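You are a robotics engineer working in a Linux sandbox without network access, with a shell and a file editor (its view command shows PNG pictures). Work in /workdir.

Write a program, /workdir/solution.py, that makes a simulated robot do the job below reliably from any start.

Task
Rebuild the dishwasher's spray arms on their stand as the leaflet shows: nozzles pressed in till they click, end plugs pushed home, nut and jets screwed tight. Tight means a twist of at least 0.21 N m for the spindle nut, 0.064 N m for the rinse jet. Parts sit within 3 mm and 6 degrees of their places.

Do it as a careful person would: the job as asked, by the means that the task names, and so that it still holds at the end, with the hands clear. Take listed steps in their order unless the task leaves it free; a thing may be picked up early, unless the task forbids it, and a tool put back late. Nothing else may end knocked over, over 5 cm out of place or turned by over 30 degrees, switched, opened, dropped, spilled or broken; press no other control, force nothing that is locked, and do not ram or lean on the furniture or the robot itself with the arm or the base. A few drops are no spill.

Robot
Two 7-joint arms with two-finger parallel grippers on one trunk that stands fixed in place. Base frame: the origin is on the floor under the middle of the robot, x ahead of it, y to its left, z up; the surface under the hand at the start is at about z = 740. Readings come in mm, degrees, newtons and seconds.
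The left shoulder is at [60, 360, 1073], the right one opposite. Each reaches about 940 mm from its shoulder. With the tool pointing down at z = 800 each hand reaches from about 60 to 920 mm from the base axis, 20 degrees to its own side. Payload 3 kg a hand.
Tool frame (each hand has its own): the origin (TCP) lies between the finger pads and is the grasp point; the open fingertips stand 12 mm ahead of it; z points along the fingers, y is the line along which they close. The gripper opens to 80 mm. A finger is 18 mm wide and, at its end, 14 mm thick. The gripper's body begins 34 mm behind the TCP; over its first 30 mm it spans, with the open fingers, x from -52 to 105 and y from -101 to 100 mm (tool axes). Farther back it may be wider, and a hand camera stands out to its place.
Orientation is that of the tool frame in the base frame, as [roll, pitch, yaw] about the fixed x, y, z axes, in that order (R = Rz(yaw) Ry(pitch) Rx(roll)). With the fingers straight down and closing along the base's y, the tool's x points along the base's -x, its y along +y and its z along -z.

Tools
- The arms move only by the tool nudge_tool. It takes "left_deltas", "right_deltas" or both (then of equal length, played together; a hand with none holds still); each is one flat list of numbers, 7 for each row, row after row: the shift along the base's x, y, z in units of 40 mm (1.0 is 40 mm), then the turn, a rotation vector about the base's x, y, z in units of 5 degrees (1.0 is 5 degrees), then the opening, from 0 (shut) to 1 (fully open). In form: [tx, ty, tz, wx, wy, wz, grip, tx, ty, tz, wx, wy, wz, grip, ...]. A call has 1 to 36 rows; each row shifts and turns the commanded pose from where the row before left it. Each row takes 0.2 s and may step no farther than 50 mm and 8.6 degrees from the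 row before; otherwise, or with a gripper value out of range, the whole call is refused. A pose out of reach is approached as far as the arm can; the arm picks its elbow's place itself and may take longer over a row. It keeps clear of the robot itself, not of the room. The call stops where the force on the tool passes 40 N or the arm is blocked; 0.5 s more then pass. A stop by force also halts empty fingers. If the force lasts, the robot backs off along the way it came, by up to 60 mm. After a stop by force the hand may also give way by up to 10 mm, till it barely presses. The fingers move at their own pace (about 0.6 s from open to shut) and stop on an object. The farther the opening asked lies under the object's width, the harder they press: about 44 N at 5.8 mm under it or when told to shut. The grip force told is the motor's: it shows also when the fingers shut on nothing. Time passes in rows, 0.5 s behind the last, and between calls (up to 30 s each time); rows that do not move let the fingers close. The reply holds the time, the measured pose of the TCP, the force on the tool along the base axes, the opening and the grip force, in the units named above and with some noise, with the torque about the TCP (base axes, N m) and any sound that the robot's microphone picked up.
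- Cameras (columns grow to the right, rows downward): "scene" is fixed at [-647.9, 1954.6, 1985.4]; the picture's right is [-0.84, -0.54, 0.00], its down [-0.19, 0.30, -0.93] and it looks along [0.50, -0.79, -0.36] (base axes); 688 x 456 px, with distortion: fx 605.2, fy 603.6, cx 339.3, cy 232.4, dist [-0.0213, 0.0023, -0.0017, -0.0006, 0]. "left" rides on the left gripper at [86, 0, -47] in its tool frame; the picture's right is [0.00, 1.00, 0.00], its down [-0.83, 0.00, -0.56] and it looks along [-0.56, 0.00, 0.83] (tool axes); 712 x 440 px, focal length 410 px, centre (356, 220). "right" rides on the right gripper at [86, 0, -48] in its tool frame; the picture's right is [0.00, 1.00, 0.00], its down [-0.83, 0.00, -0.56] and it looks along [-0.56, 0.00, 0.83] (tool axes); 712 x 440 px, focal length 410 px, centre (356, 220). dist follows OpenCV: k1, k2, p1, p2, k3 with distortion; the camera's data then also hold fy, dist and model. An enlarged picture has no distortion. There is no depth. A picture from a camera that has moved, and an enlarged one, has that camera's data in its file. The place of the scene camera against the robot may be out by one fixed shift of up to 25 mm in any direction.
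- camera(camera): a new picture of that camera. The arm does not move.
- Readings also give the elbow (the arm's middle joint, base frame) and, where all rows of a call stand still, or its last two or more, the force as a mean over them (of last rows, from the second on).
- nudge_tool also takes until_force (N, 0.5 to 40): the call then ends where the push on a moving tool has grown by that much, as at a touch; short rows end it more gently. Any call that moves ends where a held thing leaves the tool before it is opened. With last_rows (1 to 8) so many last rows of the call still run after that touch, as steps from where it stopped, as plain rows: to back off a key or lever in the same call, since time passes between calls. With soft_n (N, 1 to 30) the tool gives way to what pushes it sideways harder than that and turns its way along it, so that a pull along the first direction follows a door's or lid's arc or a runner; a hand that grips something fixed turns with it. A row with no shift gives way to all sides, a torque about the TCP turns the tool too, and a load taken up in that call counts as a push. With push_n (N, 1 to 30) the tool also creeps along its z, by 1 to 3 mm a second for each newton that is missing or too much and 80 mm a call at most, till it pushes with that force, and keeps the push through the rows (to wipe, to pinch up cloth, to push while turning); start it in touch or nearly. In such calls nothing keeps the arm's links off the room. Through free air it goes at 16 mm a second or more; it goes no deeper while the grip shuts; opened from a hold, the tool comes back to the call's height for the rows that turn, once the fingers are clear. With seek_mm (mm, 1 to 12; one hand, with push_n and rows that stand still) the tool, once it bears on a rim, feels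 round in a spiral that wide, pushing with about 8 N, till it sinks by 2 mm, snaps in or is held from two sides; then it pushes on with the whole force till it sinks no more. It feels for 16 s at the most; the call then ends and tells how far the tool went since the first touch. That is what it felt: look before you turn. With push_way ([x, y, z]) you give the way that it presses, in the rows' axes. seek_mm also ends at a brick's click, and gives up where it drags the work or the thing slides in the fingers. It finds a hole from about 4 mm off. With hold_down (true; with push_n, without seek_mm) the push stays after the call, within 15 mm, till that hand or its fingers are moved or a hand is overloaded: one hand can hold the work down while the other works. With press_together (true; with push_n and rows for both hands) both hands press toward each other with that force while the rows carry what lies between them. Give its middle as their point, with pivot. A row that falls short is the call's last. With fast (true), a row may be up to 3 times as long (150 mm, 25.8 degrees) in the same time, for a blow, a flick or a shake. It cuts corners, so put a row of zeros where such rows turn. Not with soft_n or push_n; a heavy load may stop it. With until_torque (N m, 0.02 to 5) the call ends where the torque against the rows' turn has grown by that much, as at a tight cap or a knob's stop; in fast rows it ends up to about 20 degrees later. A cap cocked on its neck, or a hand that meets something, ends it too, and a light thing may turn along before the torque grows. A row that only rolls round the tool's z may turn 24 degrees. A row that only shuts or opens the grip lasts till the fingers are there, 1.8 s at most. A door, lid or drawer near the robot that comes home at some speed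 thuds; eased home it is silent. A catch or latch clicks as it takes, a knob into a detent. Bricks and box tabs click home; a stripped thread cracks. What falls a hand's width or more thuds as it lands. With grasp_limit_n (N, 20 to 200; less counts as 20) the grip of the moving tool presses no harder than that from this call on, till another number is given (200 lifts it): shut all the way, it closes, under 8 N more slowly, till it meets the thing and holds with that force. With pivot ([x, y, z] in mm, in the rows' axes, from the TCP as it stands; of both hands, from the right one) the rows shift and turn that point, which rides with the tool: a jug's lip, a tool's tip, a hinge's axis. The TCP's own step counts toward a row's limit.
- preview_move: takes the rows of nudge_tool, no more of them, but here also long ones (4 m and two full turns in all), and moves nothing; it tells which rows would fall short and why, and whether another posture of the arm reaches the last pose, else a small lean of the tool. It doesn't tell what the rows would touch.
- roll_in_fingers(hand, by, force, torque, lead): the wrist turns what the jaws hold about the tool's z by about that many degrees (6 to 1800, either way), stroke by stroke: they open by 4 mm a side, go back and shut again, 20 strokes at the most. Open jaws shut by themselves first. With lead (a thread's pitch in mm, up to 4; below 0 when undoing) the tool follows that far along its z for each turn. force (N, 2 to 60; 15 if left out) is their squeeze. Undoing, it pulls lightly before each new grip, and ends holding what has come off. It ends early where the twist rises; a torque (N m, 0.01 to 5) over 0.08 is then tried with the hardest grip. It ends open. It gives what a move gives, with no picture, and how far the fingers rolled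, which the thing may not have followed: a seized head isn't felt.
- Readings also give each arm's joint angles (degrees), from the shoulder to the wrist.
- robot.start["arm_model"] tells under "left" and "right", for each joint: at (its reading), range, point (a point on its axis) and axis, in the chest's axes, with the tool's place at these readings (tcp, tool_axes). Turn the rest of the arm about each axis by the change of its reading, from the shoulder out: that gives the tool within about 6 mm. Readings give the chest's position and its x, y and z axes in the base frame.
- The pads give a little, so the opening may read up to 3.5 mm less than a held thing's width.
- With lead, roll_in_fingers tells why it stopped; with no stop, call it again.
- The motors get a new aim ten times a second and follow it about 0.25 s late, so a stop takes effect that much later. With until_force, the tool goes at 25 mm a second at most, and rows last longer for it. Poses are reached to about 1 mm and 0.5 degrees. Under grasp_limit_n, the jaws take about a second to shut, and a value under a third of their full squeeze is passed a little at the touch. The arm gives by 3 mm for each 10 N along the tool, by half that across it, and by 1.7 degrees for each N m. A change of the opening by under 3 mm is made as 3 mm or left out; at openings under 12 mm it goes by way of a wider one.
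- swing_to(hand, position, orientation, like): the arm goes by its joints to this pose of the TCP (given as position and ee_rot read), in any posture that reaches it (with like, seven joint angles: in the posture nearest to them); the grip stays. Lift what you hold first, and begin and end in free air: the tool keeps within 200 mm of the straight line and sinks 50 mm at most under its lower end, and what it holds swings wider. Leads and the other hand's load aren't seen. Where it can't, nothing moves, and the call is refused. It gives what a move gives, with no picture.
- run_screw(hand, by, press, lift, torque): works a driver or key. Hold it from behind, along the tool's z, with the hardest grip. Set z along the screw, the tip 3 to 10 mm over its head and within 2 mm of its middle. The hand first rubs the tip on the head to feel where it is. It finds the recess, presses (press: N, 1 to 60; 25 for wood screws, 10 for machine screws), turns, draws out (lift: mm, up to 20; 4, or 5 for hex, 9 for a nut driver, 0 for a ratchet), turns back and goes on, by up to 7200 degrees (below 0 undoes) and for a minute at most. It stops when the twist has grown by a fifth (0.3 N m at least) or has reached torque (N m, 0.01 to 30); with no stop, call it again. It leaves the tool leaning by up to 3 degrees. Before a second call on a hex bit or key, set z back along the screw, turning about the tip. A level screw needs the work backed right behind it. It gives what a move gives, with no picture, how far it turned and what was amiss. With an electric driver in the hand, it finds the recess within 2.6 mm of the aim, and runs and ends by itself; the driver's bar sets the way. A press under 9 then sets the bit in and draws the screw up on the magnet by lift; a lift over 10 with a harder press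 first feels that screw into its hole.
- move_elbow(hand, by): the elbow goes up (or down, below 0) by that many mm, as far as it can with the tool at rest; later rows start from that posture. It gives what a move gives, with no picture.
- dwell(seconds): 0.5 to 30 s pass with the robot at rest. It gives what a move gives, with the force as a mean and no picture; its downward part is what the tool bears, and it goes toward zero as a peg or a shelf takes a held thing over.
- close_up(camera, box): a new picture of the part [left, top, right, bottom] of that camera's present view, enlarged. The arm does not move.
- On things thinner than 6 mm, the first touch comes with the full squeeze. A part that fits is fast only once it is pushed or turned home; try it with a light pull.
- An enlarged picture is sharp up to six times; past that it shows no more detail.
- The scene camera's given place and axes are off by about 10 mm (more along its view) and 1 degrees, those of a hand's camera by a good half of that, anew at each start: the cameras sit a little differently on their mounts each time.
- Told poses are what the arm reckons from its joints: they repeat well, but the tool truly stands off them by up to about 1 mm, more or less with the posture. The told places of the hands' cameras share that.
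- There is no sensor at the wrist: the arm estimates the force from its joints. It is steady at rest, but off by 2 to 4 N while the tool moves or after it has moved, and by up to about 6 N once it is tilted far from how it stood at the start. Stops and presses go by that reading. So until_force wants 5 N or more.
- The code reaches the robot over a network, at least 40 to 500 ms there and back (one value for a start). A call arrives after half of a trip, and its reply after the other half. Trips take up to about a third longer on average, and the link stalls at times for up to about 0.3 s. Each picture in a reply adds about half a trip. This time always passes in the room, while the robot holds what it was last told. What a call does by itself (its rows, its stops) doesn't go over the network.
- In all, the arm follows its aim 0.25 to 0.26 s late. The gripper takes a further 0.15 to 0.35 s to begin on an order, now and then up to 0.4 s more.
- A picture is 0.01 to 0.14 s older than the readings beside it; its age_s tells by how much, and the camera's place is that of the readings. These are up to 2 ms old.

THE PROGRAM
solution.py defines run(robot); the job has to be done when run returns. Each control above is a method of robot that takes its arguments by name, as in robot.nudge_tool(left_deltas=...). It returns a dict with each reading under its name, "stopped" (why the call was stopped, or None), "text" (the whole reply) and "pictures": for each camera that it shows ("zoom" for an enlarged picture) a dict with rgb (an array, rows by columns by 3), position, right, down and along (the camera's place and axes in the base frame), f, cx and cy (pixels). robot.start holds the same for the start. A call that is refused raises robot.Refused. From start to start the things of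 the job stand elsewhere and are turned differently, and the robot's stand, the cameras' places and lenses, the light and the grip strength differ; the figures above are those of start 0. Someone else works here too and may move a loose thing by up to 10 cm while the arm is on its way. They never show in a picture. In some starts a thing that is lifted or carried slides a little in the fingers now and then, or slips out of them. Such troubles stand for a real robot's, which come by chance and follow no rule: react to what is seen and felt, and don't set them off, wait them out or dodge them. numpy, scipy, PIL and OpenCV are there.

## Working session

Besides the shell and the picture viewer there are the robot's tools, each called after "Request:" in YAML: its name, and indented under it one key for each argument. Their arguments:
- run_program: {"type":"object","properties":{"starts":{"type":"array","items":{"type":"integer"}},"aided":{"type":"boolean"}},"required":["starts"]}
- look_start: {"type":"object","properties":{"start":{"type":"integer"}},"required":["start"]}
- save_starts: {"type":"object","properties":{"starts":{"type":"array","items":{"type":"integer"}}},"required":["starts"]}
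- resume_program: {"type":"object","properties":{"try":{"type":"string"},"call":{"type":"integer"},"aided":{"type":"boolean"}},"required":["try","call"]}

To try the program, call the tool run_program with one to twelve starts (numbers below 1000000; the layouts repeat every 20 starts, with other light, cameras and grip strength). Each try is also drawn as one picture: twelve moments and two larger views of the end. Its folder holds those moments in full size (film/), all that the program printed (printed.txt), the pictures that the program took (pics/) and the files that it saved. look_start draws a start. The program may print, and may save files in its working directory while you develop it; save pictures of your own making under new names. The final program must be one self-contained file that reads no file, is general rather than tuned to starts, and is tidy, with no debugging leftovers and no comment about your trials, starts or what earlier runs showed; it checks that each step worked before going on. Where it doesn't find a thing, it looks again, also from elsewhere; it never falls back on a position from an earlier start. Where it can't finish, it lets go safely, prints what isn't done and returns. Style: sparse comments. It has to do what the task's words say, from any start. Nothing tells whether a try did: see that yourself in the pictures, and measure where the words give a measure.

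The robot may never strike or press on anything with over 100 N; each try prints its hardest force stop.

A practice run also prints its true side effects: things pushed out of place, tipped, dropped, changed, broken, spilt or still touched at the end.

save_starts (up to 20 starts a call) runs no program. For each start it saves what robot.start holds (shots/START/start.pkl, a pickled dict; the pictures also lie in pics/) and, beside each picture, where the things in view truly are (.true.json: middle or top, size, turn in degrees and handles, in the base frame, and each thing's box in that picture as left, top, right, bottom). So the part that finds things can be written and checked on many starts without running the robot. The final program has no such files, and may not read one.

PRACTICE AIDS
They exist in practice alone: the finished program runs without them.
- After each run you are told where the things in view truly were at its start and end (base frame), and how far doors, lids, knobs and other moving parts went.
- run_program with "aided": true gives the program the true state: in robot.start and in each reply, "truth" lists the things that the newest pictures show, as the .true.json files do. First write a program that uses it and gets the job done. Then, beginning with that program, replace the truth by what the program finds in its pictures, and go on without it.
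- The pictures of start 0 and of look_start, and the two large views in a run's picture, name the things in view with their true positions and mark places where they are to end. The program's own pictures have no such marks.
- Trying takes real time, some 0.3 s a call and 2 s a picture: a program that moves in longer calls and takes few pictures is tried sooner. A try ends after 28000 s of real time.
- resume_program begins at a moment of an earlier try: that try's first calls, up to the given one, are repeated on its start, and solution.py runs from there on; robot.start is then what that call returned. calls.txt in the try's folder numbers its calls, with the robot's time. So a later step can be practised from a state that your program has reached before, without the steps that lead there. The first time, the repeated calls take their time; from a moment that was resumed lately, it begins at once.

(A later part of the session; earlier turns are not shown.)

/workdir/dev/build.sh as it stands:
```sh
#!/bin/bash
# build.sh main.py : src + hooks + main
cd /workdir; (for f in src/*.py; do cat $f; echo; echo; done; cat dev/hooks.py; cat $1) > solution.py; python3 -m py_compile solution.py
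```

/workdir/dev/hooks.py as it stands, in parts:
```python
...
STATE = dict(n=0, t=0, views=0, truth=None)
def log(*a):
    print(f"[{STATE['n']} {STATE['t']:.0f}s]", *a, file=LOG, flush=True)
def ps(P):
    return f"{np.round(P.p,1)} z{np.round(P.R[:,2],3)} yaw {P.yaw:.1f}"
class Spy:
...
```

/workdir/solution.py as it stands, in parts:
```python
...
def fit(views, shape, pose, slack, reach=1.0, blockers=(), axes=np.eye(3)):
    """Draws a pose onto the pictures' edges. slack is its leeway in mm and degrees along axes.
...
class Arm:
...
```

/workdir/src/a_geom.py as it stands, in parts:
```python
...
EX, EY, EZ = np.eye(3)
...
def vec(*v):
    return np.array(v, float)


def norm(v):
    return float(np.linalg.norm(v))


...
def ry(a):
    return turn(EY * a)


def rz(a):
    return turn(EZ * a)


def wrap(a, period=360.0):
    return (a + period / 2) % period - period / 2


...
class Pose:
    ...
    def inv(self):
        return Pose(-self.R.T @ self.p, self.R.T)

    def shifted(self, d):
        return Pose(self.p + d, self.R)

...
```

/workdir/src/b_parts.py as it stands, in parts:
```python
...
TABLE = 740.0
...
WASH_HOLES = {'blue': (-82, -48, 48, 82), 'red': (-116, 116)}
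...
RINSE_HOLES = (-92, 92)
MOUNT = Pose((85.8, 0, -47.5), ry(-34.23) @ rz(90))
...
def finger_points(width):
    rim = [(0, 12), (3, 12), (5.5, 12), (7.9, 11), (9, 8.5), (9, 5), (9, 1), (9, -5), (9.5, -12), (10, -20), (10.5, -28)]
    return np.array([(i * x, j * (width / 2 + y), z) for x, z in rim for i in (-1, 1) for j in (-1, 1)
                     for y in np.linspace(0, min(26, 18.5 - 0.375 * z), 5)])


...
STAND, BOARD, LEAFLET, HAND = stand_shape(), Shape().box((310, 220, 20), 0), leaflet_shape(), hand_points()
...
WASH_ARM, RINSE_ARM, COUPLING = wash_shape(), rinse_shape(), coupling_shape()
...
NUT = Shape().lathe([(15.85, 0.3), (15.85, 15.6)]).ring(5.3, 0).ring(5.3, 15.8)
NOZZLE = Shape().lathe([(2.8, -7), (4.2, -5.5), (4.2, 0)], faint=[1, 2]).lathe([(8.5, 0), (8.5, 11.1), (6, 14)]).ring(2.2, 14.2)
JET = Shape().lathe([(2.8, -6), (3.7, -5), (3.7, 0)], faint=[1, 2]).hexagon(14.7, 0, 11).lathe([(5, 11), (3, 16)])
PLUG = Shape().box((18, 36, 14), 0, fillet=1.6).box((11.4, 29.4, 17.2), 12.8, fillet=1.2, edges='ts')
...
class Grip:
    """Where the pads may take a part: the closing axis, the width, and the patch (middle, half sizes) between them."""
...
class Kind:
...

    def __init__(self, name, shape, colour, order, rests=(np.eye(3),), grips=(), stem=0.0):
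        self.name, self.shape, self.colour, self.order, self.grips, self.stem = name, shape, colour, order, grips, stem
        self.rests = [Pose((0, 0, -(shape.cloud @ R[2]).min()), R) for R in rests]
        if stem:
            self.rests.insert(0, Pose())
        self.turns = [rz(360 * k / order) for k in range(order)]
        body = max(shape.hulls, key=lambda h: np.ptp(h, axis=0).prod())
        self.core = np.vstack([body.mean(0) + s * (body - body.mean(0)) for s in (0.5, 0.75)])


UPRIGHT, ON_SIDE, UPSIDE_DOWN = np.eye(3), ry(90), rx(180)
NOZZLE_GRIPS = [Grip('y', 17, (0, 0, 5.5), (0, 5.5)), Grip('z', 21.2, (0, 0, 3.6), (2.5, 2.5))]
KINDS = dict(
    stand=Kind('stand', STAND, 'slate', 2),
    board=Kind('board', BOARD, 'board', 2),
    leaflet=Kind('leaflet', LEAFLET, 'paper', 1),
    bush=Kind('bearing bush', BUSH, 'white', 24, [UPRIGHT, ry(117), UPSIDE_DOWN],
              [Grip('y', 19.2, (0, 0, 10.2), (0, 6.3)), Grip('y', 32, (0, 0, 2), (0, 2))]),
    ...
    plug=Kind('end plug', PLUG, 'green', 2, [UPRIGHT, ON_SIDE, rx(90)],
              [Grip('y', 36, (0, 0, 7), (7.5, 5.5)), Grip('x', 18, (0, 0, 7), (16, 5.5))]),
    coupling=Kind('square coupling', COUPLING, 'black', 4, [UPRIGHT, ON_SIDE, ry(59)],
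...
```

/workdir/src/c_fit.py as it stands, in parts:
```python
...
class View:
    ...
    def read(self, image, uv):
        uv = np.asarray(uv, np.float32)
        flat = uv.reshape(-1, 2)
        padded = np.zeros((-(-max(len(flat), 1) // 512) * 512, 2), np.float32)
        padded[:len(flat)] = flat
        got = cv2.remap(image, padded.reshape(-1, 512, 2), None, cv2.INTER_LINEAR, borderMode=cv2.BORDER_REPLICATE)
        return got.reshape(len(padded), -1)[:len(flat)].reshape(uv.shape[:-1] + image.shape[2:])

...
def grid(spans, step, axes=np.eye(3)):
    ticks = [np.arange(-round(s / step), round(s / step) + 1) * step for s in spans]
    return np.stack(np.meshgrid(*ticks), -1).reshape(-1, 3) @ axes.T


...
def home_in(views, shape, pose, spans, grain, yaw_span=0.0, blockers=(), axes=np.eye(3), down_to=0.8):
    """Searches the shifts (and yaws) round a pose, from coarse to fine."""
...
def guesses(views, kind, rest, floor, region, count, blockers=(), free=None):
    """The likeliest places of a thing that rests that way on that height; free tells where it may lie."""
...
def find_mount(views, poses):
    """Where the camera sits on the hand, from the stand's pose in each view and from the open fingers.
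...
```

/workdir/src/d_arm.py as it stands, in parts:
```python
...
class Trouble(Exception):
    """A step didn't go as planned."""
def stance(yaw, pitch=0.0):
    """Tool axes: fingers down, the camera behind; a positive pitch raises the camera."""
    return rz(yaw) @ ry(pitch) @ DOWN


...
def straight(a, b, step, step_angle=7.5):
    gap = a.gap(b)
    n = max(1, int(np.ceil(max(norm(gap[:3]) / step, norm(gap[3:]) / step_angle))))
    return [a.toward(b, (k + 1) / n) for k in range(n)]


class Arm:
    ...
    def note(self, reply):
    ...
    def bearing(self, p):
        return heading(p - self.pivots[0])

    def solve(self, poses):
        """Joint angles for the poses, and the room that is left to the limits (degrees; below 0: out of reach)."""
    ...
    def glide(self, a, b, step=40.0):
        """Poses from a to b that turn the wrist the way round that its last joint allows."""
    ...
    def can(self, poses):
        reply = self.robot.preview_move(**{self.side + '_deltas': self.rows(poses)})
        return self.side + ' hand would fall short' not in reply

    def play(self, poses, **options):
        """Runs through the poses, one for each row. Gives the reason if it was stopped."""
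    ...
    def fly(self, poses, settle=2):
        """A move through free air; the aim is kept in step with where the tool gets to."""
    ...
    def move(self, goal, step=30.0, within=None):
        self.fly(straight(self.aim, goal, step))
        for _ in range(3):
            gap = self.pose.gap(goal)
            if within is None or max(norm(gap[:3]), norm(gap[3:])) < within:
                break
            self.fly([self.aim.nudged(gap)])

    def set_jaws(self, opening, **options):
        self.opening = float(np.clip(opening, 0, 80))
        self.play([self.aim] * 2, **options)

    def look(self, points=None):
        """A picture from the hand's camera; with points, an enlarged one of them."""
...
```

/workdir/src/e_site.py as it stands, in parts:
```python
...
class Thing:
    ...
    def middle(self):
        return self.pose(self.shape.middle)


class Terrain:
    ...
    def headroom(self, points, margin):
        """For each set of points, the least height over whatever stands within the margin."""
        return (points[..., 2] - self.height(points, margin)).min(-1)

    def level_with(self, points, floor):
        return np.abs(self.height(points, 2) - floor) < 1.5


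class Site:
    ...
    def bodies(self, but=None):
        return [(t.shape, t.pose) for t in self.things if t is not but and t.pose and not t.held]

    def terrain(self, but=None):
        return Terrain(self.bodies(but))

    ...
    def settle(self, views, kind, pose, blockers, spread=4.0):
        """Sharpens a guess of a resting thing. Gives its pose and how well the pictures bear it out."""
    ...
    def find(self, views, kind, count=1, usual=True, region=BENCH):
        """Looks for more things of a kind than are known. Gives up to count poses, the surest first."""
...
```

```bash
cd /workdir && cat > src/f_plan.py <<'E'
# ---------------------------------------------------------------- choosing grasps

PAD = 3.25
PITCH_STEP, YAW_STEP, STEEPEST = 7.5, 15, 52.5


class Grasps:
    """Tool poses in a part's frame, with their widths and a cost for how poorly they hold."""

    def __init__(self, kind):
        p, R, width, cost = [], [], [], []
        for grip in kind.grips:
            u, v = (a.ravel() for a in np.meshgrid(*[np.linspace(-h, h, 13 if h else 1) for h in grip.half]))
            for tilt, flip in itertools.product(np.arange(0, 360, PITCH_STEP), (0, 180)):
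                axes = ry(tilt) @ rz(flip)
                for side, back in itertools.product((0, -2.5, 2.5, -5, 5), np.arange(0, 10.6, 1.5)):
                    patch = (np.c_[u, 0 * u, v] @ axes)[:, ::2] + (side, back)
                    patch = patch[(np.abs(patch).max(1) < 8.2) & (np.abs(patch).sum(1) < 14)]
                    extent = norm(np.ptp(patch, axis=0)) if len(patch) else 0
                    if extent >= min(5.0, 1.6 * max(grip.half)):
                        tool = grip.frame @ Pose(axes @ vec(-side, 0, -back - PAD), axes)
                        p.append(tool.p), R.append(tool.R), width.append(grip.width)
                        cost.append(0.2 * max(0, 13 - extent) + 0.05 * norm(patch.mean(0)) + 0.03 * abs(side)
                                    + 0.02 * norm(grip.frame.p - kind.shape.middle))
        self.p, self.R, self.width, self.cost = map(np.array, (p, R, width, cost))


class Plan:
    """Which arm takes a thing how, and where the thing goes with that grasp."""

    def __init__(self, cost, arm, grasp, width, start, gap, goal):
        self.cost, self.arm, self.grasp, self.width = cost, arm, grasp, width
        self.start, self.gap, self.goal = start, gap, goal
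        self.final = True


def yaw_and_pitch(R):
    yaw = np.arctan2(-R[..., 0, 1], R[..., 1, 1])
    return np.degrees(yaw), np.degrees(np.arctan2(-R[..., 0, 2] * np.cos(yaw) - R[..., 1, 2] * np.sin(yaw), -R[..., 2, 2]))


def placed(points, p, R):
    return np.einsum('nij,kj->nki', R.astype(np.float32), points.astype(np.float32), optimize=True) + p[:, None].astype(np.float32)


class Planner:
    def __init__(self, arms, site):
        self.arms, self.site, self.tables, self.sets = arms, site, {}, {}

    def grasps(self, kind):
        if kind not in self.sets:
            self.sets[kind] = Grasps(kind)
        return self.sets[kind]

    def reach(self, arm, point, R):
        """The cost table for the arm's stances at a point, and where the tool axes R fall in it."""
        key = arm.side, *np.round(point / 12)
        pitches = np.arange(-STEEPEST, STEEPEST + 1, PITCH_STEP)
        if key not in self.tables:
            stances = [stance(y, p) for y in range(0, 360, YAW_STEP) for p in pitches]
            room = arm.solve([Pose(point - 8 * S[:, 2] + 6 * EZ, S) for S in stances])[1].reshape(-1, len(pitches))
            self.tables[key] = np.where(room < 4, np.inf, 0.08 * np.maximum(0, 22 - room) + 0.002 * np.maximum(0, 60 - room))
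        yaw, pitch = yaw_and_pitch(R)
        return self.tables[key], (np.round(yaw / YAW_STEP).astype(int) % (360 // YAW_STEP),
                                  np.clip(np.round((pitch + STEEPEST) / PITCH_STEP).astype(int), 0, len(pitches) - 1))

    def rule_out(self, arm, point, R):
        table, (i, j) = self.reach(arm, point, R)
        table[i, j] = np.inf
        table[np.arange(i - 1, i + 2) % len(table), max(0, j - 1):j + 2] += 1.5

    @staticmethod
    def crowding(terrain, p, R, width, gaps):
        """A cost for how near the hand comes to things, infinite where it would touch."""
        cost = np.zeros(len(p))
        tests = [(None, gap, 1, 1.0, np.inf) for gap in gaps] + [(HAND[::9], 0, 3, 2.0, np.inf), (HAND, 0, 3, 2.0, np.inf)]
        tests += [(None, gaps[-1], 2, 2.0, 0.5), (HAND, 0, 6, 5.0, 1.0), (HAND[::2], 0, 11, 9.0, 0.5)]
        for points, gap, margin, above, penalty in tests:
            for w in np.unique(width):
                cloud, todo = finger_points(w + 2 * gap) if points is None else points, (width == w) & (cost < np.inf)
                for k in np.array_split(np.flatnonzero(todo), 1 + todo.sum() * len(cloud) // 1000000):
                    cost[k[terrain.headroom(placed(cloud, p[k], R[k]), margin) < above]] += penalty
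        return cost

    def options(self, kind, poses, terrain, gaps, allowed=True, staying=False):
        """For each arm and grasp, the least cost of holding a thing in all the poses, and in which of its turns."""
        g = self.grasps(kind)
        turns = np.array(kind.turns)
        yaw_R = np.einsum('sij,gjk->sgik', poses[0].R @ turns, g.R, optimize=True)
        upright = (np.abs(yaw_R[..., 2, 1]) < 0.125) & (yaw_R[..., 2, 2] < -np.cos(np.radians(STEEPEST + 1)))
        s, k = np.nonzero(upright & allowed)
        R, point = yaw_R[s, k], poses[0](kind.shape.middle)
        reach = {}
        for arm in self.arms:
            table, at = self.reach(arm, point, R)
            away = np.abs(wrap(yaw_and_pitch(R)[0] - yaw_and_pitch(arm.pose.R)[0]))
            reach[arm] = table[at] + (0.004 if staying else 0.001) * away + 0.001 * max(0, -arm.sign * point[1])
        cost = np.where(np.min(list(reach.values()), 0) < np.inf, (yaw_and_pitch(R)[1] / 35) ** 2, np.inf)
        for pose in poses:
            ok = cost < np.inf
            p = pose(np.einsum('nij,nj->ni', turns[s[ok]], g.p[k[ok]]))
            cost[ok] += self.crowding(terrain, p, R[ok], g.width[k[ok]], gaps)
        best = {}
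        for arm in self.arms:
            table = np.full(upright.shape, np.inf)
            table[s, k] = cost + reach[arm]
            best[arm] = table.min(0), table.argmin(0)
        return best

    def pair(self, thing, picks, places, goal):
        g, plans = self.grasps(thing.kind), []
        for arm in self.arms:
            cost = g.cost + picks[arm][0] + places[arm][0]
            k = cost.argmin()
            start, end = (Pose(R=thing.kind.turns[o[arm][1][k]]) for o in (picks, places))
            plans.append(Plan(cost[k], arm, Pose(g.p[k], g.R[k]), g.width[k], thing.pose @ start, 3.0, goal @ end))
        return min(plans, key=lambda plan: plan.cost)

    def spots(self, terrain, thing, count):
        """Free level places within reach, the roomiest first."""
        xy = np.moveaxis(np.mgrid[330:780:5, -520:520:5], 0, -1)
        things = np.array([t.middle[:2] for t in self.site.things if t.pose and t.shape in (BOARD, STAND)])
        apart = np.linalg.norm(xy[:, :, None] - things, axis=-1).min(-1)
        height, score = terrain.height(xy, 3), np.zeros(xy.shape[:2])
        for floor in FLOORS[:2]:
            level = cv2.distanceTransform(terrain.level_with(xy, floor).astype(np.uint8), cv2.DIST_L2, 3) * 5
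            free = cv2.distanceTransform((height < floor + 1.5).astype(np.uint8), cv2.DIST_L2, 3) * 5
            score += (level > thing.shape.radius + 12) * (200 + np.minimum(free, 110) + np.minimum(level, 45))
        score -= 0.1 * np.linalg.norm(xy - thing.middle[:2], axis=-1) + 0.1 * np.abs(xy[..., 1]) + 999 * (apart > 210)
        found = []
        while len(found) < count and score.max() > 0:
            i, j = np.unravel_index(score.argmax(), score.shape)
            found.append(vec(*xy[i, j], height[i, j]))
            cv2.circle(score, (int(j), int(i)), 22, 0, -1)
        return found

    def plan(self, thing, seats):
        """The best way to bring a thing to one of the seats, or else to lay it down so that there is one."""
        kind, full, clear = thing.kind, self.site.terrain(), self.site.terrain(but=thing)
        picks = self.options(kind, [thing.pose], full, [3], staying=True)
        takes = np.min([cost for cost, _ in picks.values()], 0) < np.inf
        plans = []
        for seat in seats:
            plans.append(self.pair(thing, picks, self.options(kind, seat.stations(), clear, [0, 3], takes), seat.pose))
            plans[-1].seat = seat
        best = min(plans, key=lambda plan: plan.cost)
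        if best.cost > 9:
            best = min(best, self.relay(thing, seats, picks, takes, clear), key=lambda plan: plan.cost)
        if best.cost == np.inf:
            raise Trouble(f'found no way to take the {thing.name}')
        tool = best.start @ best.grasp
        if full.headroom(tool(finger_points(best.width + 14)), 2) > 1:
            best.gap = 7.0
        return best

    def relay(self, thing, seats, picks, takes, clear):
        kind, plans = thing.kind, []
        ends = [self.options(kind, seat.stations(), clear, [0, 3]) for seat in seats[:2]]
        ends = {arm: (np.min([e[arm][0] for e in ends], 0), ends[0][arm][1]) for arm in self.arms}
        fits = np.min([cost for cost, _ in ends.values()], 0) < np.inf
        for spot, (laid, rest) in itertools.product(self.spots(clear, thing, 4), kind.lays):
            period = 360 / kind.order if abs(rest.R[2, 2]) > 0.99 else 360
            for yaw in np.arange(0, period, 30):
                there = Pose(spot, rz(yaw))
                first = self.pair(thing, picks, self.options(kind, [there @ laid], clear, [3], takes), there @ laid)
                if first.cost < np.inf:
                    then = self.pair(thing, self.options(kind, [there @ rest], clear, [3], fits), ends, Pose())
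                    first.cost += 2 + min(then.cost, 30)
                    first.final, first.lands = False, there @ rest
                    plans.append(first)
        return min(plans, key=lambda plan: plan.cost, default=Plan(np.inf, *[None] * 6))


class Seat:
    """Where a part belongs on its host, and how far before that it meets its hole or shaft."""

    def __init__(self, kinds, host, at, lead, R=None):
        self.kind, self.host, self.at, self.lead = KINDS[kinds], host, Pose(at, R), lead

    @property
    def pose(self):
        return self.host.pose @ self.at

    @property
    def way(self):
        return self.pose.R[:, 2] if self.kind.shape is PLUG else -EZ

    def stations(self):
        return [self.pose] + [self.pose.shifted(-self.way * (self.lead + 6))] * (self.kind.shape is PLUG)
E
python3 - <<'E'
p='/workdir/src/b_parts.py'; s=open(p).read()
s=s.replace("grips=(), stem=0.0):","grips=(), stem=0.0, lays=()):")
s=s.replace('''        self.rests = [Pose((0, 0, -(shape.cloud @ R[2]).min()), R) for R in rests]
''','''        self.rests = [self.resting(R) for R in rests]
        self.lays = [(self.resting(a), self.resting(b)) for a, b in [(rests[0], rests[0]), *lays]]
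''')
s=s.replace('''for s in (0.5, 0.75)])

''','''for s in (0.5, 0.75)])

    def resting(self, R):
        return Pose((0, 0, -(self.shape.cloud @ R[2]).min()), R)

''')
s=s.replace("Grip('x', 18, (0, 0, 7), (16, 5.5))]),","Grip('x', 18, (0, 0, 7), (16, 5.5))], lays=[(ry(60), ON_SIDE)]),")
open(p,'w').write(s)
E
cat > dev/t9.py <<'E'
exec(open('/workdir/dev/lib.py').read())
NM={'spray arm stand':'stand','bearing bush':'bush','steel wash arm':'wash','blue wash nozzle':'blue','red wash nozzle':'red','arm end plug':'plug','square coupling':'coupling','steel rinse arm':'rinse','thrust ring':'ring','spindle nut':'nut','rinse jet':'jet'}
class Rb: pass
def mk(st):
    r=Rb(); r.start=pickle.load(open(f'/workdir/shots/{st}/start.pkl','rb')); return [Arm(r,'right'),Arm(r,'left')]
def site(st):
    S=Site(); K={k.name:k for k in KINDS.values()}
    for n,p,R in pickle.load(open(f'/workdir/dev/site{st}.pkl','rb')): S.things.append(Thing(K[n],Pose(p,R)))
    return S
def yp(T): return '(%4.0f,%3.0f)'%yaw_and_pitch(T.R)
for st in map(int,sys.argv[1:]):
    arms=mk(st); S=site(st); P=Planner(arms,S); get=lambda k:[t for t in S.things if t.kind is KINDS[k]]
    stand=get('stand')[0]; wash=get('wash')[0]; rinse=get('rinse')[0]; print('==',st,stand.pose.p,stand.pose.yaw)
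    steps=[[Seat('bush',stand,(0,0,30),77)],[Seat('wash',stand,(0,0,34),73)],[Seat('blue',wash,(x,0,18),7) for x in WASH_HOLES['blue']],[Seat('red',wash,(x,0,18),7) for x in WASH_HOLES['red']],
      [Seat('plug',wash,(k*159,0,9),16,ry(-90*k)) for k in(-1,1)],[Seat('coupling',wash,(0,0,18),55)],[Seat('rinse',wash,(0,0,38),35,rz(90))],[Seat('ring',stand,(0,0,88),19)],[Seat('nut',stand,(0,0,96),11)],[Seat('jet',rinse,(x,0,12),6) for x in RINSE_HOLES]]
    for seats in steps:
        kind=seats[0].kind
        for n in range(12):
            loose=[t for t in S.things if t.kind is kind and t.host is None]
            if not seats or not loose: break
            t=min(loose,key=lambda t:abs(t.pose.R[2,2])); t0=time.time()
            try: pl=P.plan(t,seats)
            except Trouble as e: print(e); t.host=stand; continue
            print(f'{kind.name:16s}',t.pose.p.round(),'up' if t.pose.R[2,2]>.9 else 'ly',pl.arm.side,f'cost {pl.cost:.1f}',yp(pl.start@pl.grasp),'->',yp(pl.goal@pl.grasp),pl.goal.p.round(),pl.grasp.p,pl.width,pl.gap,'' if pl.final else 'RELAY',f'{time.time()-t0:.1f}s')
            if pl.final: t.pose=pl.seat.pose; t.host=pl.seat.host; seats.remove(pl.seat)
            else: t.pose=pl.lands
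E
python3 dev/t9.py 0 > /tmp/o1 & python3 dev/t9.py 2; wait; cat /tmp/o1
```

```text
== 2 [672.86 -88.09 740.05] 173.97590133490812
bearing bush     [ 507. -349.  760.] up right cost 4.6 (   7, 38) -> ( -51, 38) [673. -88. 770.] [ 4.56  0.   20.25] 19.2 7.0  4.5s
wash arm         [683. 374. 760.] up left cost 1.0 (  -5, -0) -> (  -6, -0) [673. -88. 774.] [35.5   0.   15.25] 36 7.0  2.4s
blue nozzle      [470. 196. 748.] ly left cost 12.1 ( -36, 22) -> (  -0, 22) [580. 375. 768.] [-7.59  0.   11.35] 17.0 7.0 RELAY 8.8s
blue nozzle      [499. 161. 748.] ly left cost 9.6 (  -5, 15) -> (  30, -0) [775. 360. 768.] [-5.48 -5.48  3.6 ] 21.2 3.0 RELAY 128.7s
blue nozzle      [775. 360. 768.] ly left cost 6.6 ( -60,-37) -> (  84, 52) [591. -79. 792.] [-7.01  0.   14.03] 17.0 7.0  3.5s
blue nozzle      [580. 375. 768.] ly left cost 6.4 (   0, 38) -> ( -96,-52) [754. -97. 792.] [ 7.01 -0.   14.03] 17.0 7.0  4.0s
blue nozzle      [561. 255. 760.] up left cost 1.6 (  -0, -0) -> (  39, -0) [625. -83. 792.] [-0.    0.   14.75] 17.0 7.0  3.5s
blue nozzle      [670. 244. 760.] up left cost 1.7 (  -0, -7) -> (  -6, -7) [721. -93. 792.] [ 1.21  0.   14.67] 17.0 7.0  2.8s
red nozzle       [550. 123. 748.] ly left cost 9.2 (  13,  0) -> ( -30,  0) [570. 355. 768.] [-6.25  0.    5.5 ] 17.0 7.0 RELAY 167.3s
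red nozzle       [570. 355. 768.] ly left cost 6.5 ( -30,-37) -> (-126, 53) [558. -76. 792.] [-7.01  0.   14.03] 17.0 7.0  3.1s
red nozzle       [676. 304. 760.] up left cost 3.2 (  -0,-22) -> ( -36,-22) [ 788. -100.  792.] [-1.08 -0.   15.96] 17.0 7.0  1.1s
end plug         [798. 248. 760.] up left cost 4.8 ( -96,-30) -> (   0, 30) [555.  85. 748.] [ 5.38  0.   16.31] 36 7.0 RELAY 16.9s
end plug         [555.  85. 749.] ly left cost 0.5 (  -0, -0) -> (  -6, -0) [515. -71. 783.] [-6.25  0.    4.5 ] 36 7.0  0.4s
end plug         [731. 255. 760.] up left cost 5.1 (  85, 30) -> (  -0,-30) [615.  85. 748.] [-5.37  0.   16.31] 36 7.0 RELAY 15.8s
end plug         [615.  85. 749.] ly right cost 0.8 (  -0, -7) -> (  -6, -7) [ 831. -105.  783.] [6.85 0.   2.86] 36 7.0  0.3s
square coupling  [ 531. -411.  760.] up right cost 0.4 (  17, -0) -> (  -6, -0) [673. -88. 792.] [-0.    0.   27.25] 32.0 7.0  1.7s
rinse arm        [ 655. -442.  760.] up right cost 0.2 (  17, -0) -> (  84, -0) [673. -88. 812.] [-0.    0.   14.25] 31.8 7.0  1.0s
thrust ring      [ 569. -330.  760.] up right cost 2.8 (  -0, -0) -> (  -6, -0) [673. -88. 828.] [-0.    0.   13.25] 28 7.0  0.8s
spindle nut      [ 672. -360.  760.] up right cost 0.7 (   7, -0) -> (  -6, -0) [673. -88. 836.] [-0.    0.   14.25] 31.7 7.0  3.2s
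rinse jet        [ 731. -279.  760.] up right cost 0.6 (  17,  7) -> (  -6,  7) [ 663. -180.  824.] [ 0.    1.21 14.67] 14.7 7.0  2.0s
rinse jet        [ 749. -337.  760.] up right cost 0.6 (  20, -7) -> (  -6, -7) [683.   3. 824.] [ 0.    1.21 14.67] 14.7 7.0  1.1s
== 0 [546.5  -84.84 739.96] 84.78622257392324
bearing bush     [ 469. -304.  760.] up right cost 4.5 (  -0, 38) -> (  -5, 38) [547. -85. 770.] [ 4.56  0.   20.25] 19.2 7.0  4.6s
wash arm         [595. 324. 760.] up left cost 1.0 (  -0, -0) -> ( -95, -0) [547. -85. 774.] [35.5   0.   15.25] 36 7.0  2.4s
blue nozzle      [430. 215. 748.] ly right cost 7.2 ( 166, 37) -> ( 130,-52) [ 542. -133.  792.] [-7.01  0.   14.03] 17.0 7.0  2.2s
blue nozzle      [497. 116. 748.] ly left cost 9.6 ( -82,  0) -> (  -0,  0) [510. 310. 768.] [-4.42  4.42  3.6 ] 21.2 7.0 RELAY 153.8s
blue nozzle      [510. 310. 768.] ly left cost 6.6 ( -90,-37) -> (  25, 52) [554.  -3. 792.] [-7.01  0.   14.03] 17.0 7.0  4.6s
blue nozzle      [540. 194. 760.] up left cost 1.6 (  -0, -7) -> ( -50, -7) [551. -37. 792.] [-1.21  0.   14.67] 17.0 7.0  3.7s
blue nozzle      [595. 194. 760.] up left cost 1.6 (  -0, -0) -> ( -50, -0) [ 539. -166.  792.] [-0.    0.   14.75] 17.0 7.0  3.0s
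red nozzle       [664. 384. 748.] ly left cost 10.5 ( -52,-15) -> (  30,  0) [590. 315. 768.] [-1.94 -9.02  3.6 ] 21.2 3.0 RELAY 48.6s
red nozzle       [590. 315. 768.] ly left cost 6.5 ( -60, 38) -> (-140,-52) [557.  31. 792.] [ 7.01 -0.   14.03] 17.0 7.0  4.5s
red nozzle       [485. 195. 760.] up right cost 1.7 (  -0, -0) -> (  40, -0) [ 536. -200.  792.] [-0.    0.   14.75] 17.0 7.0  3.1s
end plug         [655. 210. 760.] up left cost 4.9 ( -90,-30) -> (   0, 30) [595. 185. 768.] [ 5.38  0.   16.31] 36 7.0 RELAY 41.9s
end plug         [595. 185. 769.] ly left cost 0.6 (  -0, -0) -> ( -95, -0) [561.  74. 783.] [-6.25  0.    2.  ] 36 7.0  1.0s
end plug         [723. 210. 760.] up left cost 5.1 ( -89,-30) -> (   0, 30) [595. 190. 768.] [ 5.38  0.   16.31] 36 7.0 RELAY 30.6s
end plug         [595. 190. 769.] ly right cost 0.9 (   0, -8) -> (  85, -8) [ 532. -243.  783.] [8.84 0.   3.31] 36 7.0  0.9s
square coupling  [ 467. -371.  760.] up right cost 0.5 (  -6, -0) -> (  -5, -0) [547. -85. 792.] [-0.    0.   27.25] 32.0 7.0  4.0s
rinse arm        [ 568. -449.  760.] up right cost 0.2 (  -7,  0) -> (  -5,  0) [547. -85. 812.] [-0.    0.   14.25] 31.8 7.0  2.1s
thrust ring      [ 534. -312.  760.] up right cost 2.9 (  30, -0) -> (  -5, -0) [547. -85. 828.] [-0.    0.   13.25] 28 7.0  1.5s
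spindle nut      [ 617. -381.  760.] up right cost 0.7 (   7, -0) -> (  -5, -0) [547. -85. 836.] [-0.    0.   14.25] 31.7 7.0  7.6s
rinse jet        [ 703. -331.  760.] up right cost 0.6 (  -6, -7) -> (  25, -7) [638. -93. 824.] [ 0.    1.21 14.67] 14.7 7.0  4.4s
rinse jet        [ 696. -390.  760.] up right cost 0.6 ( -10,  7) -> (  25,  7) [455. -76. 824.] [ 0.    1.21 14.67] 14.7 7.0  2.6s
```

```bash
cd /workdir && cat > src/g_job.py <<'E'
# ---------------------------------------------------------------- moving about and looking

SURVEY = ((470, 380, 34), (680, 350, 18), (620, 100, 8), (470, 110, 34))
STOCK = dict(blue=4, red=2, plug=2, ring=1, jet=2, wash=1, rinse=1, coupling=1, bush=1, nut=1)


def around(point, size):
    return point + grid((size,) * 3, size)


class Crew:
    """The two arms and what they know of the bench."""

    def __init__(self, robot):
        self.robot, self.site = robot, Site()
        self.arms = [Arm(robot, 'right'), Arm(robot, 'left')]
        self.planner = Planner(self.arms, self.site)
        self.stand = Thing(KINDS['stand'], None)
        self.site.things.append(self.stand)

    def route(self, arm, start, goal, load=None):
        """Up, across and down, clear of everything known."""
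        terrain, points = self.site.terrain(but=load and load[0]), np.r_[HAND[::3], finger_points(arm.opening)]
        if load:
            points = np.r_[points, load[1](load[0].shape.cloud)]
        top = max(p.p[2] + 14 - terrain.headroom(p(points), 15) for p in [start] + arm.glide(start, goal))
        over, above = (Pose((*p.p[:2], max(top, p.p[2])), p.R) for p in (start, goal))
        up, down = straight(start, over, 35) + [over], [above] + straight(above, goal, 30)
        return up * (top > start.p[2]) + arm.glide(over, above) + down * (top > goal.p[2])

    def park(self, arm):
        goal = Pose((400, arm.sign * 480, 1050), stance(0))
        if norm(arm.pose.p - goal.p) > 10:
            arm.fly(self.route(arm, arm.aim, Pose((*arm.aim.p[:2], max(arm.aim.p[2], 960)), arm.aim.R)), settle=0)
            arm.fly(self.route(arm, arm.aim, goal), settle=0)

    def travel(self, arm, goal):
        self.park(self.arms[arm is self.arms[0]])
        arm.fly(self.route(arm, arm.aim, goal, arm.load))

    def gaze(self, arm, point, yaw, pitch, distance):
        """Takes a picture with the point in its middle."""
        R = stance(yaw, pitch)
        self.travel(arm, Pose(point - R @ (MOUNT.p + distance * MOUNT.R[:, 2]), R))
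        return arm.look()

    def scan(self, arm):
        views = []
        arm.opening = 80.0
        for x, y, pitch in SURVEY:
            self.travel(arm, Pose((x, arm.sign * y, 1060), stance(0, pitch)))
            views.append(arm.look())
            arm.cast = views[0].cast
        return views

    def spot_stand(self, view):
        """The stand's pose as a camera sees it whose mount isn't known yet."""
        for guess in [self.stand.pose] * bool(self.stand.pose) + [None]:
            guess = guess or (guesses([view], self.stand.kind, Pose(), TABLE, BENCH, 1) or [Pose()])[0]
            pose = home_in([view], STAND, guess, (24, 24, 24), 4, 3)
            pose, merit = fit([view], STAND, pose, (3, 3, 3, 1, 1, 1), 1.5)
            if merit > 0.5:
                return pose

    def calibrate(self, arm, views):
        best = np.inf
        for _ in range(4):
            seen = next(filter(None, map(self.spot_stand, views[::-1])), None)
            if not seen:
                views = self.scan(arm)
                continue
            self.stand.pose = Pose((*seen.p[:2], TABLE), rz(seen.yaw))
            middle, views, poses = seen.p * (1, 1, 0) + EZ * (TABLE + 25), [], []
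            for yaw, pitch, distance in ((0, -15, 270), (-65, 0, 250), (65, 0, 250), (0, 15, 290)):
                views.append(self.gaze(arm, middle, arm.bearing(middle) + yaw, pitch, distance))
                poses.append(self.spot_stand(views[-1]))
            if all(poses):
                mount, pose, scatter = find_mount(views, poses)
                log('mount', arm.side, MOUNT.gap(mount), ps(pose), scatter)
                if scatter < best:
                    best, arm.mount, self.stand.pose = scatter, mount, pose
                if scatter < 1.25:
                    break
        if best > 2:
            raise Trouble('could not see the stand well enough to trust the cameras')

    def survey(self):
        views = []
        for arm in self.arms:
            arm.move(Pose((*arm.aim.p[:2], 1060), arm.aim.R))
        for arm in self.arms:
            own = self.scan(arm)
            self.calibrate(arm, own)
            for view in own:
                view.camera = view.tool @ arm.mount
            views += own
        self.park(self.arms[1])
        for name, count in dict(leaflet=1, board=2, **STOCK).items():
            poses = self.site.find(views, KINDS[name], count)
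            log('found', name, [(p.p.round(), round(p.merit, 2)) for p in poses])
            self.site.things += [Thing(KINDS[name], p) for p in poses + [None] * (count - len(poses))]

    def sight(self, thing, view, spread=4.0):
        """Checks a resting thing against a picture and notes its pose. Gives whether it is there."""
        pose, merit = self.site.settle([view], thing.kind, thing.pose, self.site.bodies(but=thing), spread)
        log('sight', view.n, thing.name, thing.pose.gap(pose), round(merit, 2))
        if merit > 0.42:
            self.site.put(thing, pose)
        return merit > 0.42

    def sight_near(self, view, point, but=None):
        for thing in self.site.things:
            if thing.pose and thing is not but and not (thing.held or thing.host):
                if np.linalg.norm(thing.pose(thing.shape.cloud) - point, axis=1).min() < 70:
                    self.sight(thing, view)


# ---------------------------------------------------------------- the job

class Job(Crew):
    def hover(self, tool, height):
        """A pose over a tool pose from which the camera sees its place well."""
        yaw, pitch = yaw_and_pitch(tool.R)
        camera = tool.R @ MOUNT.p
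        height = max(height, 0.55 * norm(camera[:2]) - camera[2])
        return tool.shifted(EZ * height + rz(yaw) @ EX * 30 * max(0, np.sin(np.radians(pitch))))

    def feasible(self, plan, thing):
        arm, pick, place = plan.arm, plan.start @ plan.grasp, plan.goal @ plan.grasp
        there = self.route(arm, arm.aim, self.hover(pick, 45)) + [pick]
        on = self.route(arm, pick, self.hover(place, 60), (thing, plan.grasp.inv())) + [place]
        for path, tool, pose in ((there, pick, plan.start), (there + on, place, plan.goal)):
            step = 1 + len(path) // 30
            if not arm.can([p for k, p in enumerate(path) if k % step == 0 or p in (pick, place)]):
                self.planner.rule_out(arm, pose(thing.shape.middle), tool.R)
                return False
        return True

    def plan(self, thing, seats):
        for _ in range(12):
            plan = self.planner.plan(thing, seats)
            log('plan', thing.name, plan.arm.side, round(plan.cost, 1), 'final' if plan.final else 'RELAY', thing.pose.p, np.round(yaw_and_pitch((plan.start @ plan.grasp).R)), plan.goal.p, np.round(yaw_and_pitch((plan.goal @ plan.grasp).R)), plan.grasp.p, plan.width, plan.gap)
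            self.park(self.arms[plan.arm is self.arms[0]])
            if self.feasible(plan, thing):
                return plan
        raise Trouble(f'the {thing.name} is out of reach')

    def approach(self, thing, seats):
        """Brings a hand over the thing, and looks till the plan suits what is there."""
        plan = self.plan(thing, seats)
        for _ in range(5):
            arm = plan.arm
            arm.opening = plan.width + 30
            self.travel(arm, self.hover(plan.start @ plan.grasp, 45))
            before, wide = thing.pose, arm.look()
            self.sight_near(wide, thing.middle, but=thing)
            if not self.sight(thing, wide, 6):
                thing.pose = None
                raise Trouble(f'the {thing.name} is not where it was')
            if thing.shape.radius < 50:
                self.sight(thing, arm.look(around(thing.middle, thing.shape.radius)), 2)
            plan.start = thing.pose @ before.inv() @ plan.start
            tool = plan.start @ plan.grasp
            if self.planner.crowding(self.site.terrain(), tool.p[None], tool.R[None], np.array([plan.width]), [plan.gap])[0] < np.inf:
                return plan
            plan = self.plan(thing, seats)
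        raise Trouble(f'found no free grasp on the {thing.name}')

    def take(self, thing, plan):
        arm, tool = plan.arm, plan.start @ plan.grasp
        arm.opening = plan.width + 2 * plan.gap
        arm.move(tool.shifted(EZ * 24), within=0.6)
        if arm.reach_for(tool, 9, 4):
            raise Trouble(f'the fingers met something at the {thing.name}')
        arm.move(tool, within=0.5)
        arm.set_jaws(0)
        log('grip', thing.name, arm.width, plan.width, tool.gap(arm.pose))
        if abs(arm.width + 1.2 - plan.width) > 2.6:
            thing.pose = None
            raise Trouble(f'the fingers did not close on the {thing.name}')
        held = arm.pose.inv() @ plan.start
        nominal = plan.grasp.inv()
        arm.load, thing.held = (thing, Pose((held.p[0], nominal.p[1], held.p[2]), nominal.R)), True
        self.check_load(arm)
        arm.fly(straight(arm.aim, arm.aim.shifted(EZ * 12), 4), settle=0)

    def check_load(self, arm):
        thing, held = arm.load
        if arm.width < 8:
            raise Trouble(f'the {thing.name} slipped out')
        pose = arm.pose @ held
        view = arm.look(around(pose(thing.shape.middle), thing.shape.radius))
        seen, merit = fit([view], thing.shape, view.tool @ held, (1.5, 0.5, 1.5, 0.3, 3, 0.3), 1.5, self.site.bodies(), view.tool.R)
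        log('load', view.n, thing.name, held.gap(view.tool.inv() @ seen), round(merit, 2), arm.width)
        DRAW.append((view.n, thing.name, seen.p, seen.R))

    def let_go(self, arm, pose, width):
        thing = arm.load[0]
        arm.set_jaws(width + 6)
        thing.pose, thing.held, arm.load = pose, False, None
        arm.fly(straight(arm.aim, arm.aim.shifted(EZ * 25), 10), settle=0)

    def lay(self, thing, plan):
        arm = plan.arm
        tool = plan.goal @ arm.load[1].inv()
        self.travel(arm, self.hover(tool, 30))
        self.check_load(arm)
        arm.move(tool.shifted(EZ * 5))
        arm.reach_for(tool.shifted(EZ * -3), 5, 1)
        log('laid', tool.gap(arm.pose), arm.force)
        arm.move(arm.pose.shifted(EZ * 0.5))
        self.let_go(arm, plan.lands, plan.width)

    def aim_at(self, arm, seat):
        """Measures the seat from where the hand is."""
        wide = arm.look()
        wide.blockers.append((arm.load[0].shape, arm.pose @ arm.load[1]))
        host = seat.host if abs(seat.at.p[0]) > 1 else self.stand
        if not self.sight(seat.host, wide, 5):
            raise Trouble('the stand is not where it was')
        mouth = seat.pose.p - seat.way * (seat.lead if host is self.stand else 0)
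        close = arm.look(around(mouth, 14))
        close.blockers = wide.blockers
        pose, merit = fit([close], host.shape, host.pose, (1, 1, 0.1, 0, 0, 0), 1.2, self.site.bodies(but=host))
        log('mouth', close.n, host.name, host.pose.gap(pose), round(merit, 2))
        DRAW.append((close.n, host.name, pose.p, pose.R))
        if merit > 0.4:
            self.site.put(host, pose)

    def insert(self, thing, plan):
        arm, seat = plan.arm, plan.seat
        turned = seat.pose.inv() @ plan.goal

        def tool(before):
            return (seat.pose @ turned @ arm.load[1].inv()).shifted(-seat.way * before)

        self.travel(arm, self.hover(tool(seat.lead + 6), 22 if seat.way[2] else 35))
        self.check_load(arm)
        self.aim_at(arm, seat)
        arm.move(tool(seat.lead + 3).shifted(EZ * 12))
        arm.move(tool(seat.lead + 3), step=6, within=0.35)
        log('over', tool(seat.lead + 3).gap(arm.pose), arm.force)
        arm.look(around(seat.pose.p - seat.way * seat.lead * (seat.lead > 10), 18))
        stopped = arm.reach_for(tool(max(seat.lead - 5, -2)), 7, 1.2)
        log('in', stopped, tool(0).gap(arm.pose), arm.force)
        if not stopped and seat.lead > 5:
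            stopped = arm.reach_for(tool(-3), 8, 2.5)
            log('down', stopped, tool(0).gap(arm.pose), arm.force)
        EXPERIMENT(self, arm, thing, seat, tool)
        self.let_go(arm, seat.pose, plan.width)
        thing.host = seat.host

    def fit_one(self, seats):
        loose = [t for t in self.site.things if t.kind is seats[0].kind and not t.host and t.pose]
        thing = min(loose, key=lambda t: abs(t.pose.R[2, 2]))
        plan = self.approach(thing, seats)
        self.take(thing, plan)
        if plan.final:
            self.insert(thing, plan)
            seats.remove(plan.seat)
        else:
            self.lay(thing, plan)

    def steps(self):
        stand = self.stand
        wash, rinse = (next(t for t in self.site.things if t.shape is s) for s in (WASH_ARM, RINSE_ARM))
        return [[Seat('bush', stand, (0, 0, 30), 77)], [Seat('wash', stand, (0, 0, 34), 73)],
                *[[Seat(colour, wash, (x, 0, 18), 7) for x in xs] for colour, xs in WASH_HOLES.items()],
                [Seat('plug', wash, (k * 159, 0, 9), 16, ry(-90 * k)) for k in (-1, 1)],
                [Seat('coupling', wash, (0, 0, 18), 55)], [Seat('rinse', wash, (0, 0, 38), 35, rz(90))],
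                [Seat('ring', stand, (0, 0, 88), 19)], [Seat('nut', stand, (0, 0, 96), 11)],
                [Seat('jet', rinse, (x, 0, 12), 6) for x in RINSE_HOLES]]
E
python3 - <<'E'
p='/workdir/src/d_arm.py'; s=open(p).read()
s=s.replace('''    def set_jaws(''','''    def reach_for(self, goal, force, step):
        """Moves straight till the goal or a touch. Gives whether it touched."""
        shift = self.pose.gap(goal)[:3]
        return bool(self.play(straight(self.aim, self.aim.shifted(shift), step), until_force=force))

    def set_jaws(''')
open(p,'w').write(s)
E
cat >> dev/hooks.py <<'E'
DRAW = []
def dump(job, name):
    ix = {id(t): k for k, t in enumerate(job.site.things)}
    P = lambda p: p and (p.p, p.R)
    pickle.dump(dict(n=STATE['n'], things=[(t.name, P(t.pose), ix.get(id(t.host)), t.held) for t in job.site.things],
                     arms=[(P(a.mount), a.cast, P(a.aim), a.opening) for a in job.arms]), open(f's{STATE["n"]:04d}_{name}.pkl', 'wb'))
    pickle.dump(DRAW, open('draw.pkl', 'wb'))
def restore(job, d):
    K = {k.name: k for k in KINDS.values()}
    job.site.things[:] = [Thing(K[n], p and Pose(*p)) for n, p, _, _ in d['things']]
    for t, (_, _, h, _) in zip(job.site.things, d['things']): t.host = None if h is None else job.site.things[h]
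    job.stand = job.site.things[0]; STATE['n'] = d['n']
    for a, (m, c, aim, o) in zip(job.arms, d['arms']): a.mount, a.cast, a.aim, a.opening = Pose(*m), c, Pose(*aim), o
def truth(*names):
    log('TRUTH', [(t['name'], t['centre'], t['yaw'], t['tilt']) for t in STATE['truth'] or [] if any(n in t['name'] for n in names)])
E
cat > dev/m1.py <<'E'
def EXPERIMENT(job, arm, thing, seat, tool):
    def push(n, rows=8, **k):
        arm.play([arm.aim]*rows, push_n=n, push_way=[float(x) for x in seat.way], **k); arm.aim = arm.pose
        log('pushed', n, tool(0).gap(arm.pose), arm.force)
    left = tool(0).gap(arm.pose)[:3] @ -seat.way
    if left > seat.lead - 2.5:
        push(10, 4, seek_mm=3)
        if seat.lead > 12:
            stopped = arm.reach_for(tool(-3), 8, 2.5); log('down2', stopped, tool(0).gap(arm.pose), arm.force)
    if thing.shape in (NOZZLE, PLUG):
        push(12); push(20); push(30)
    elif thing.shape in (NUT, JET):
        for k in range(4):
            r = arm.note(job.robot.roll_in_fingers(hand=arm.side, by=720, force=15, torque=0.3 if thing.shape is NUT else 0.1, lead=1.5 if thing.shape is NUT else 1.0))
            arm.aim = arm.pose; log('rolled', tool(0).gap(arm.pose), r['stopped'])
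            if 'twist' in r['text']: break
    arm.look(); truth(thing.name.split()[-1], 'stand')
def run(robot):
    job = Job(Spy(robot))
    try:
        job.survey(); dump(job, 'survey')
        for seats in job.steps():
            for k in range(14):
                if not seats: break
                job.fit_one(seats); dump(job, 'step')
                if thing_limit(job): return
    except Exception:
        log(traceback.format_exc()); dump(job, 'end')
def thing_limit(job): return sum(t.host is not None for t in job.site.things) >= 5
E
sed -i 's/thing = min(loose, key=lambda t: abs(t.pose.R\[2, 2\]))/thing = max(loose, key=lambda t: abs(t.pose.R[2, 2]))/' src/g_job.py
dev/build.sh dev/m1.py
```

```text
(no output)
```

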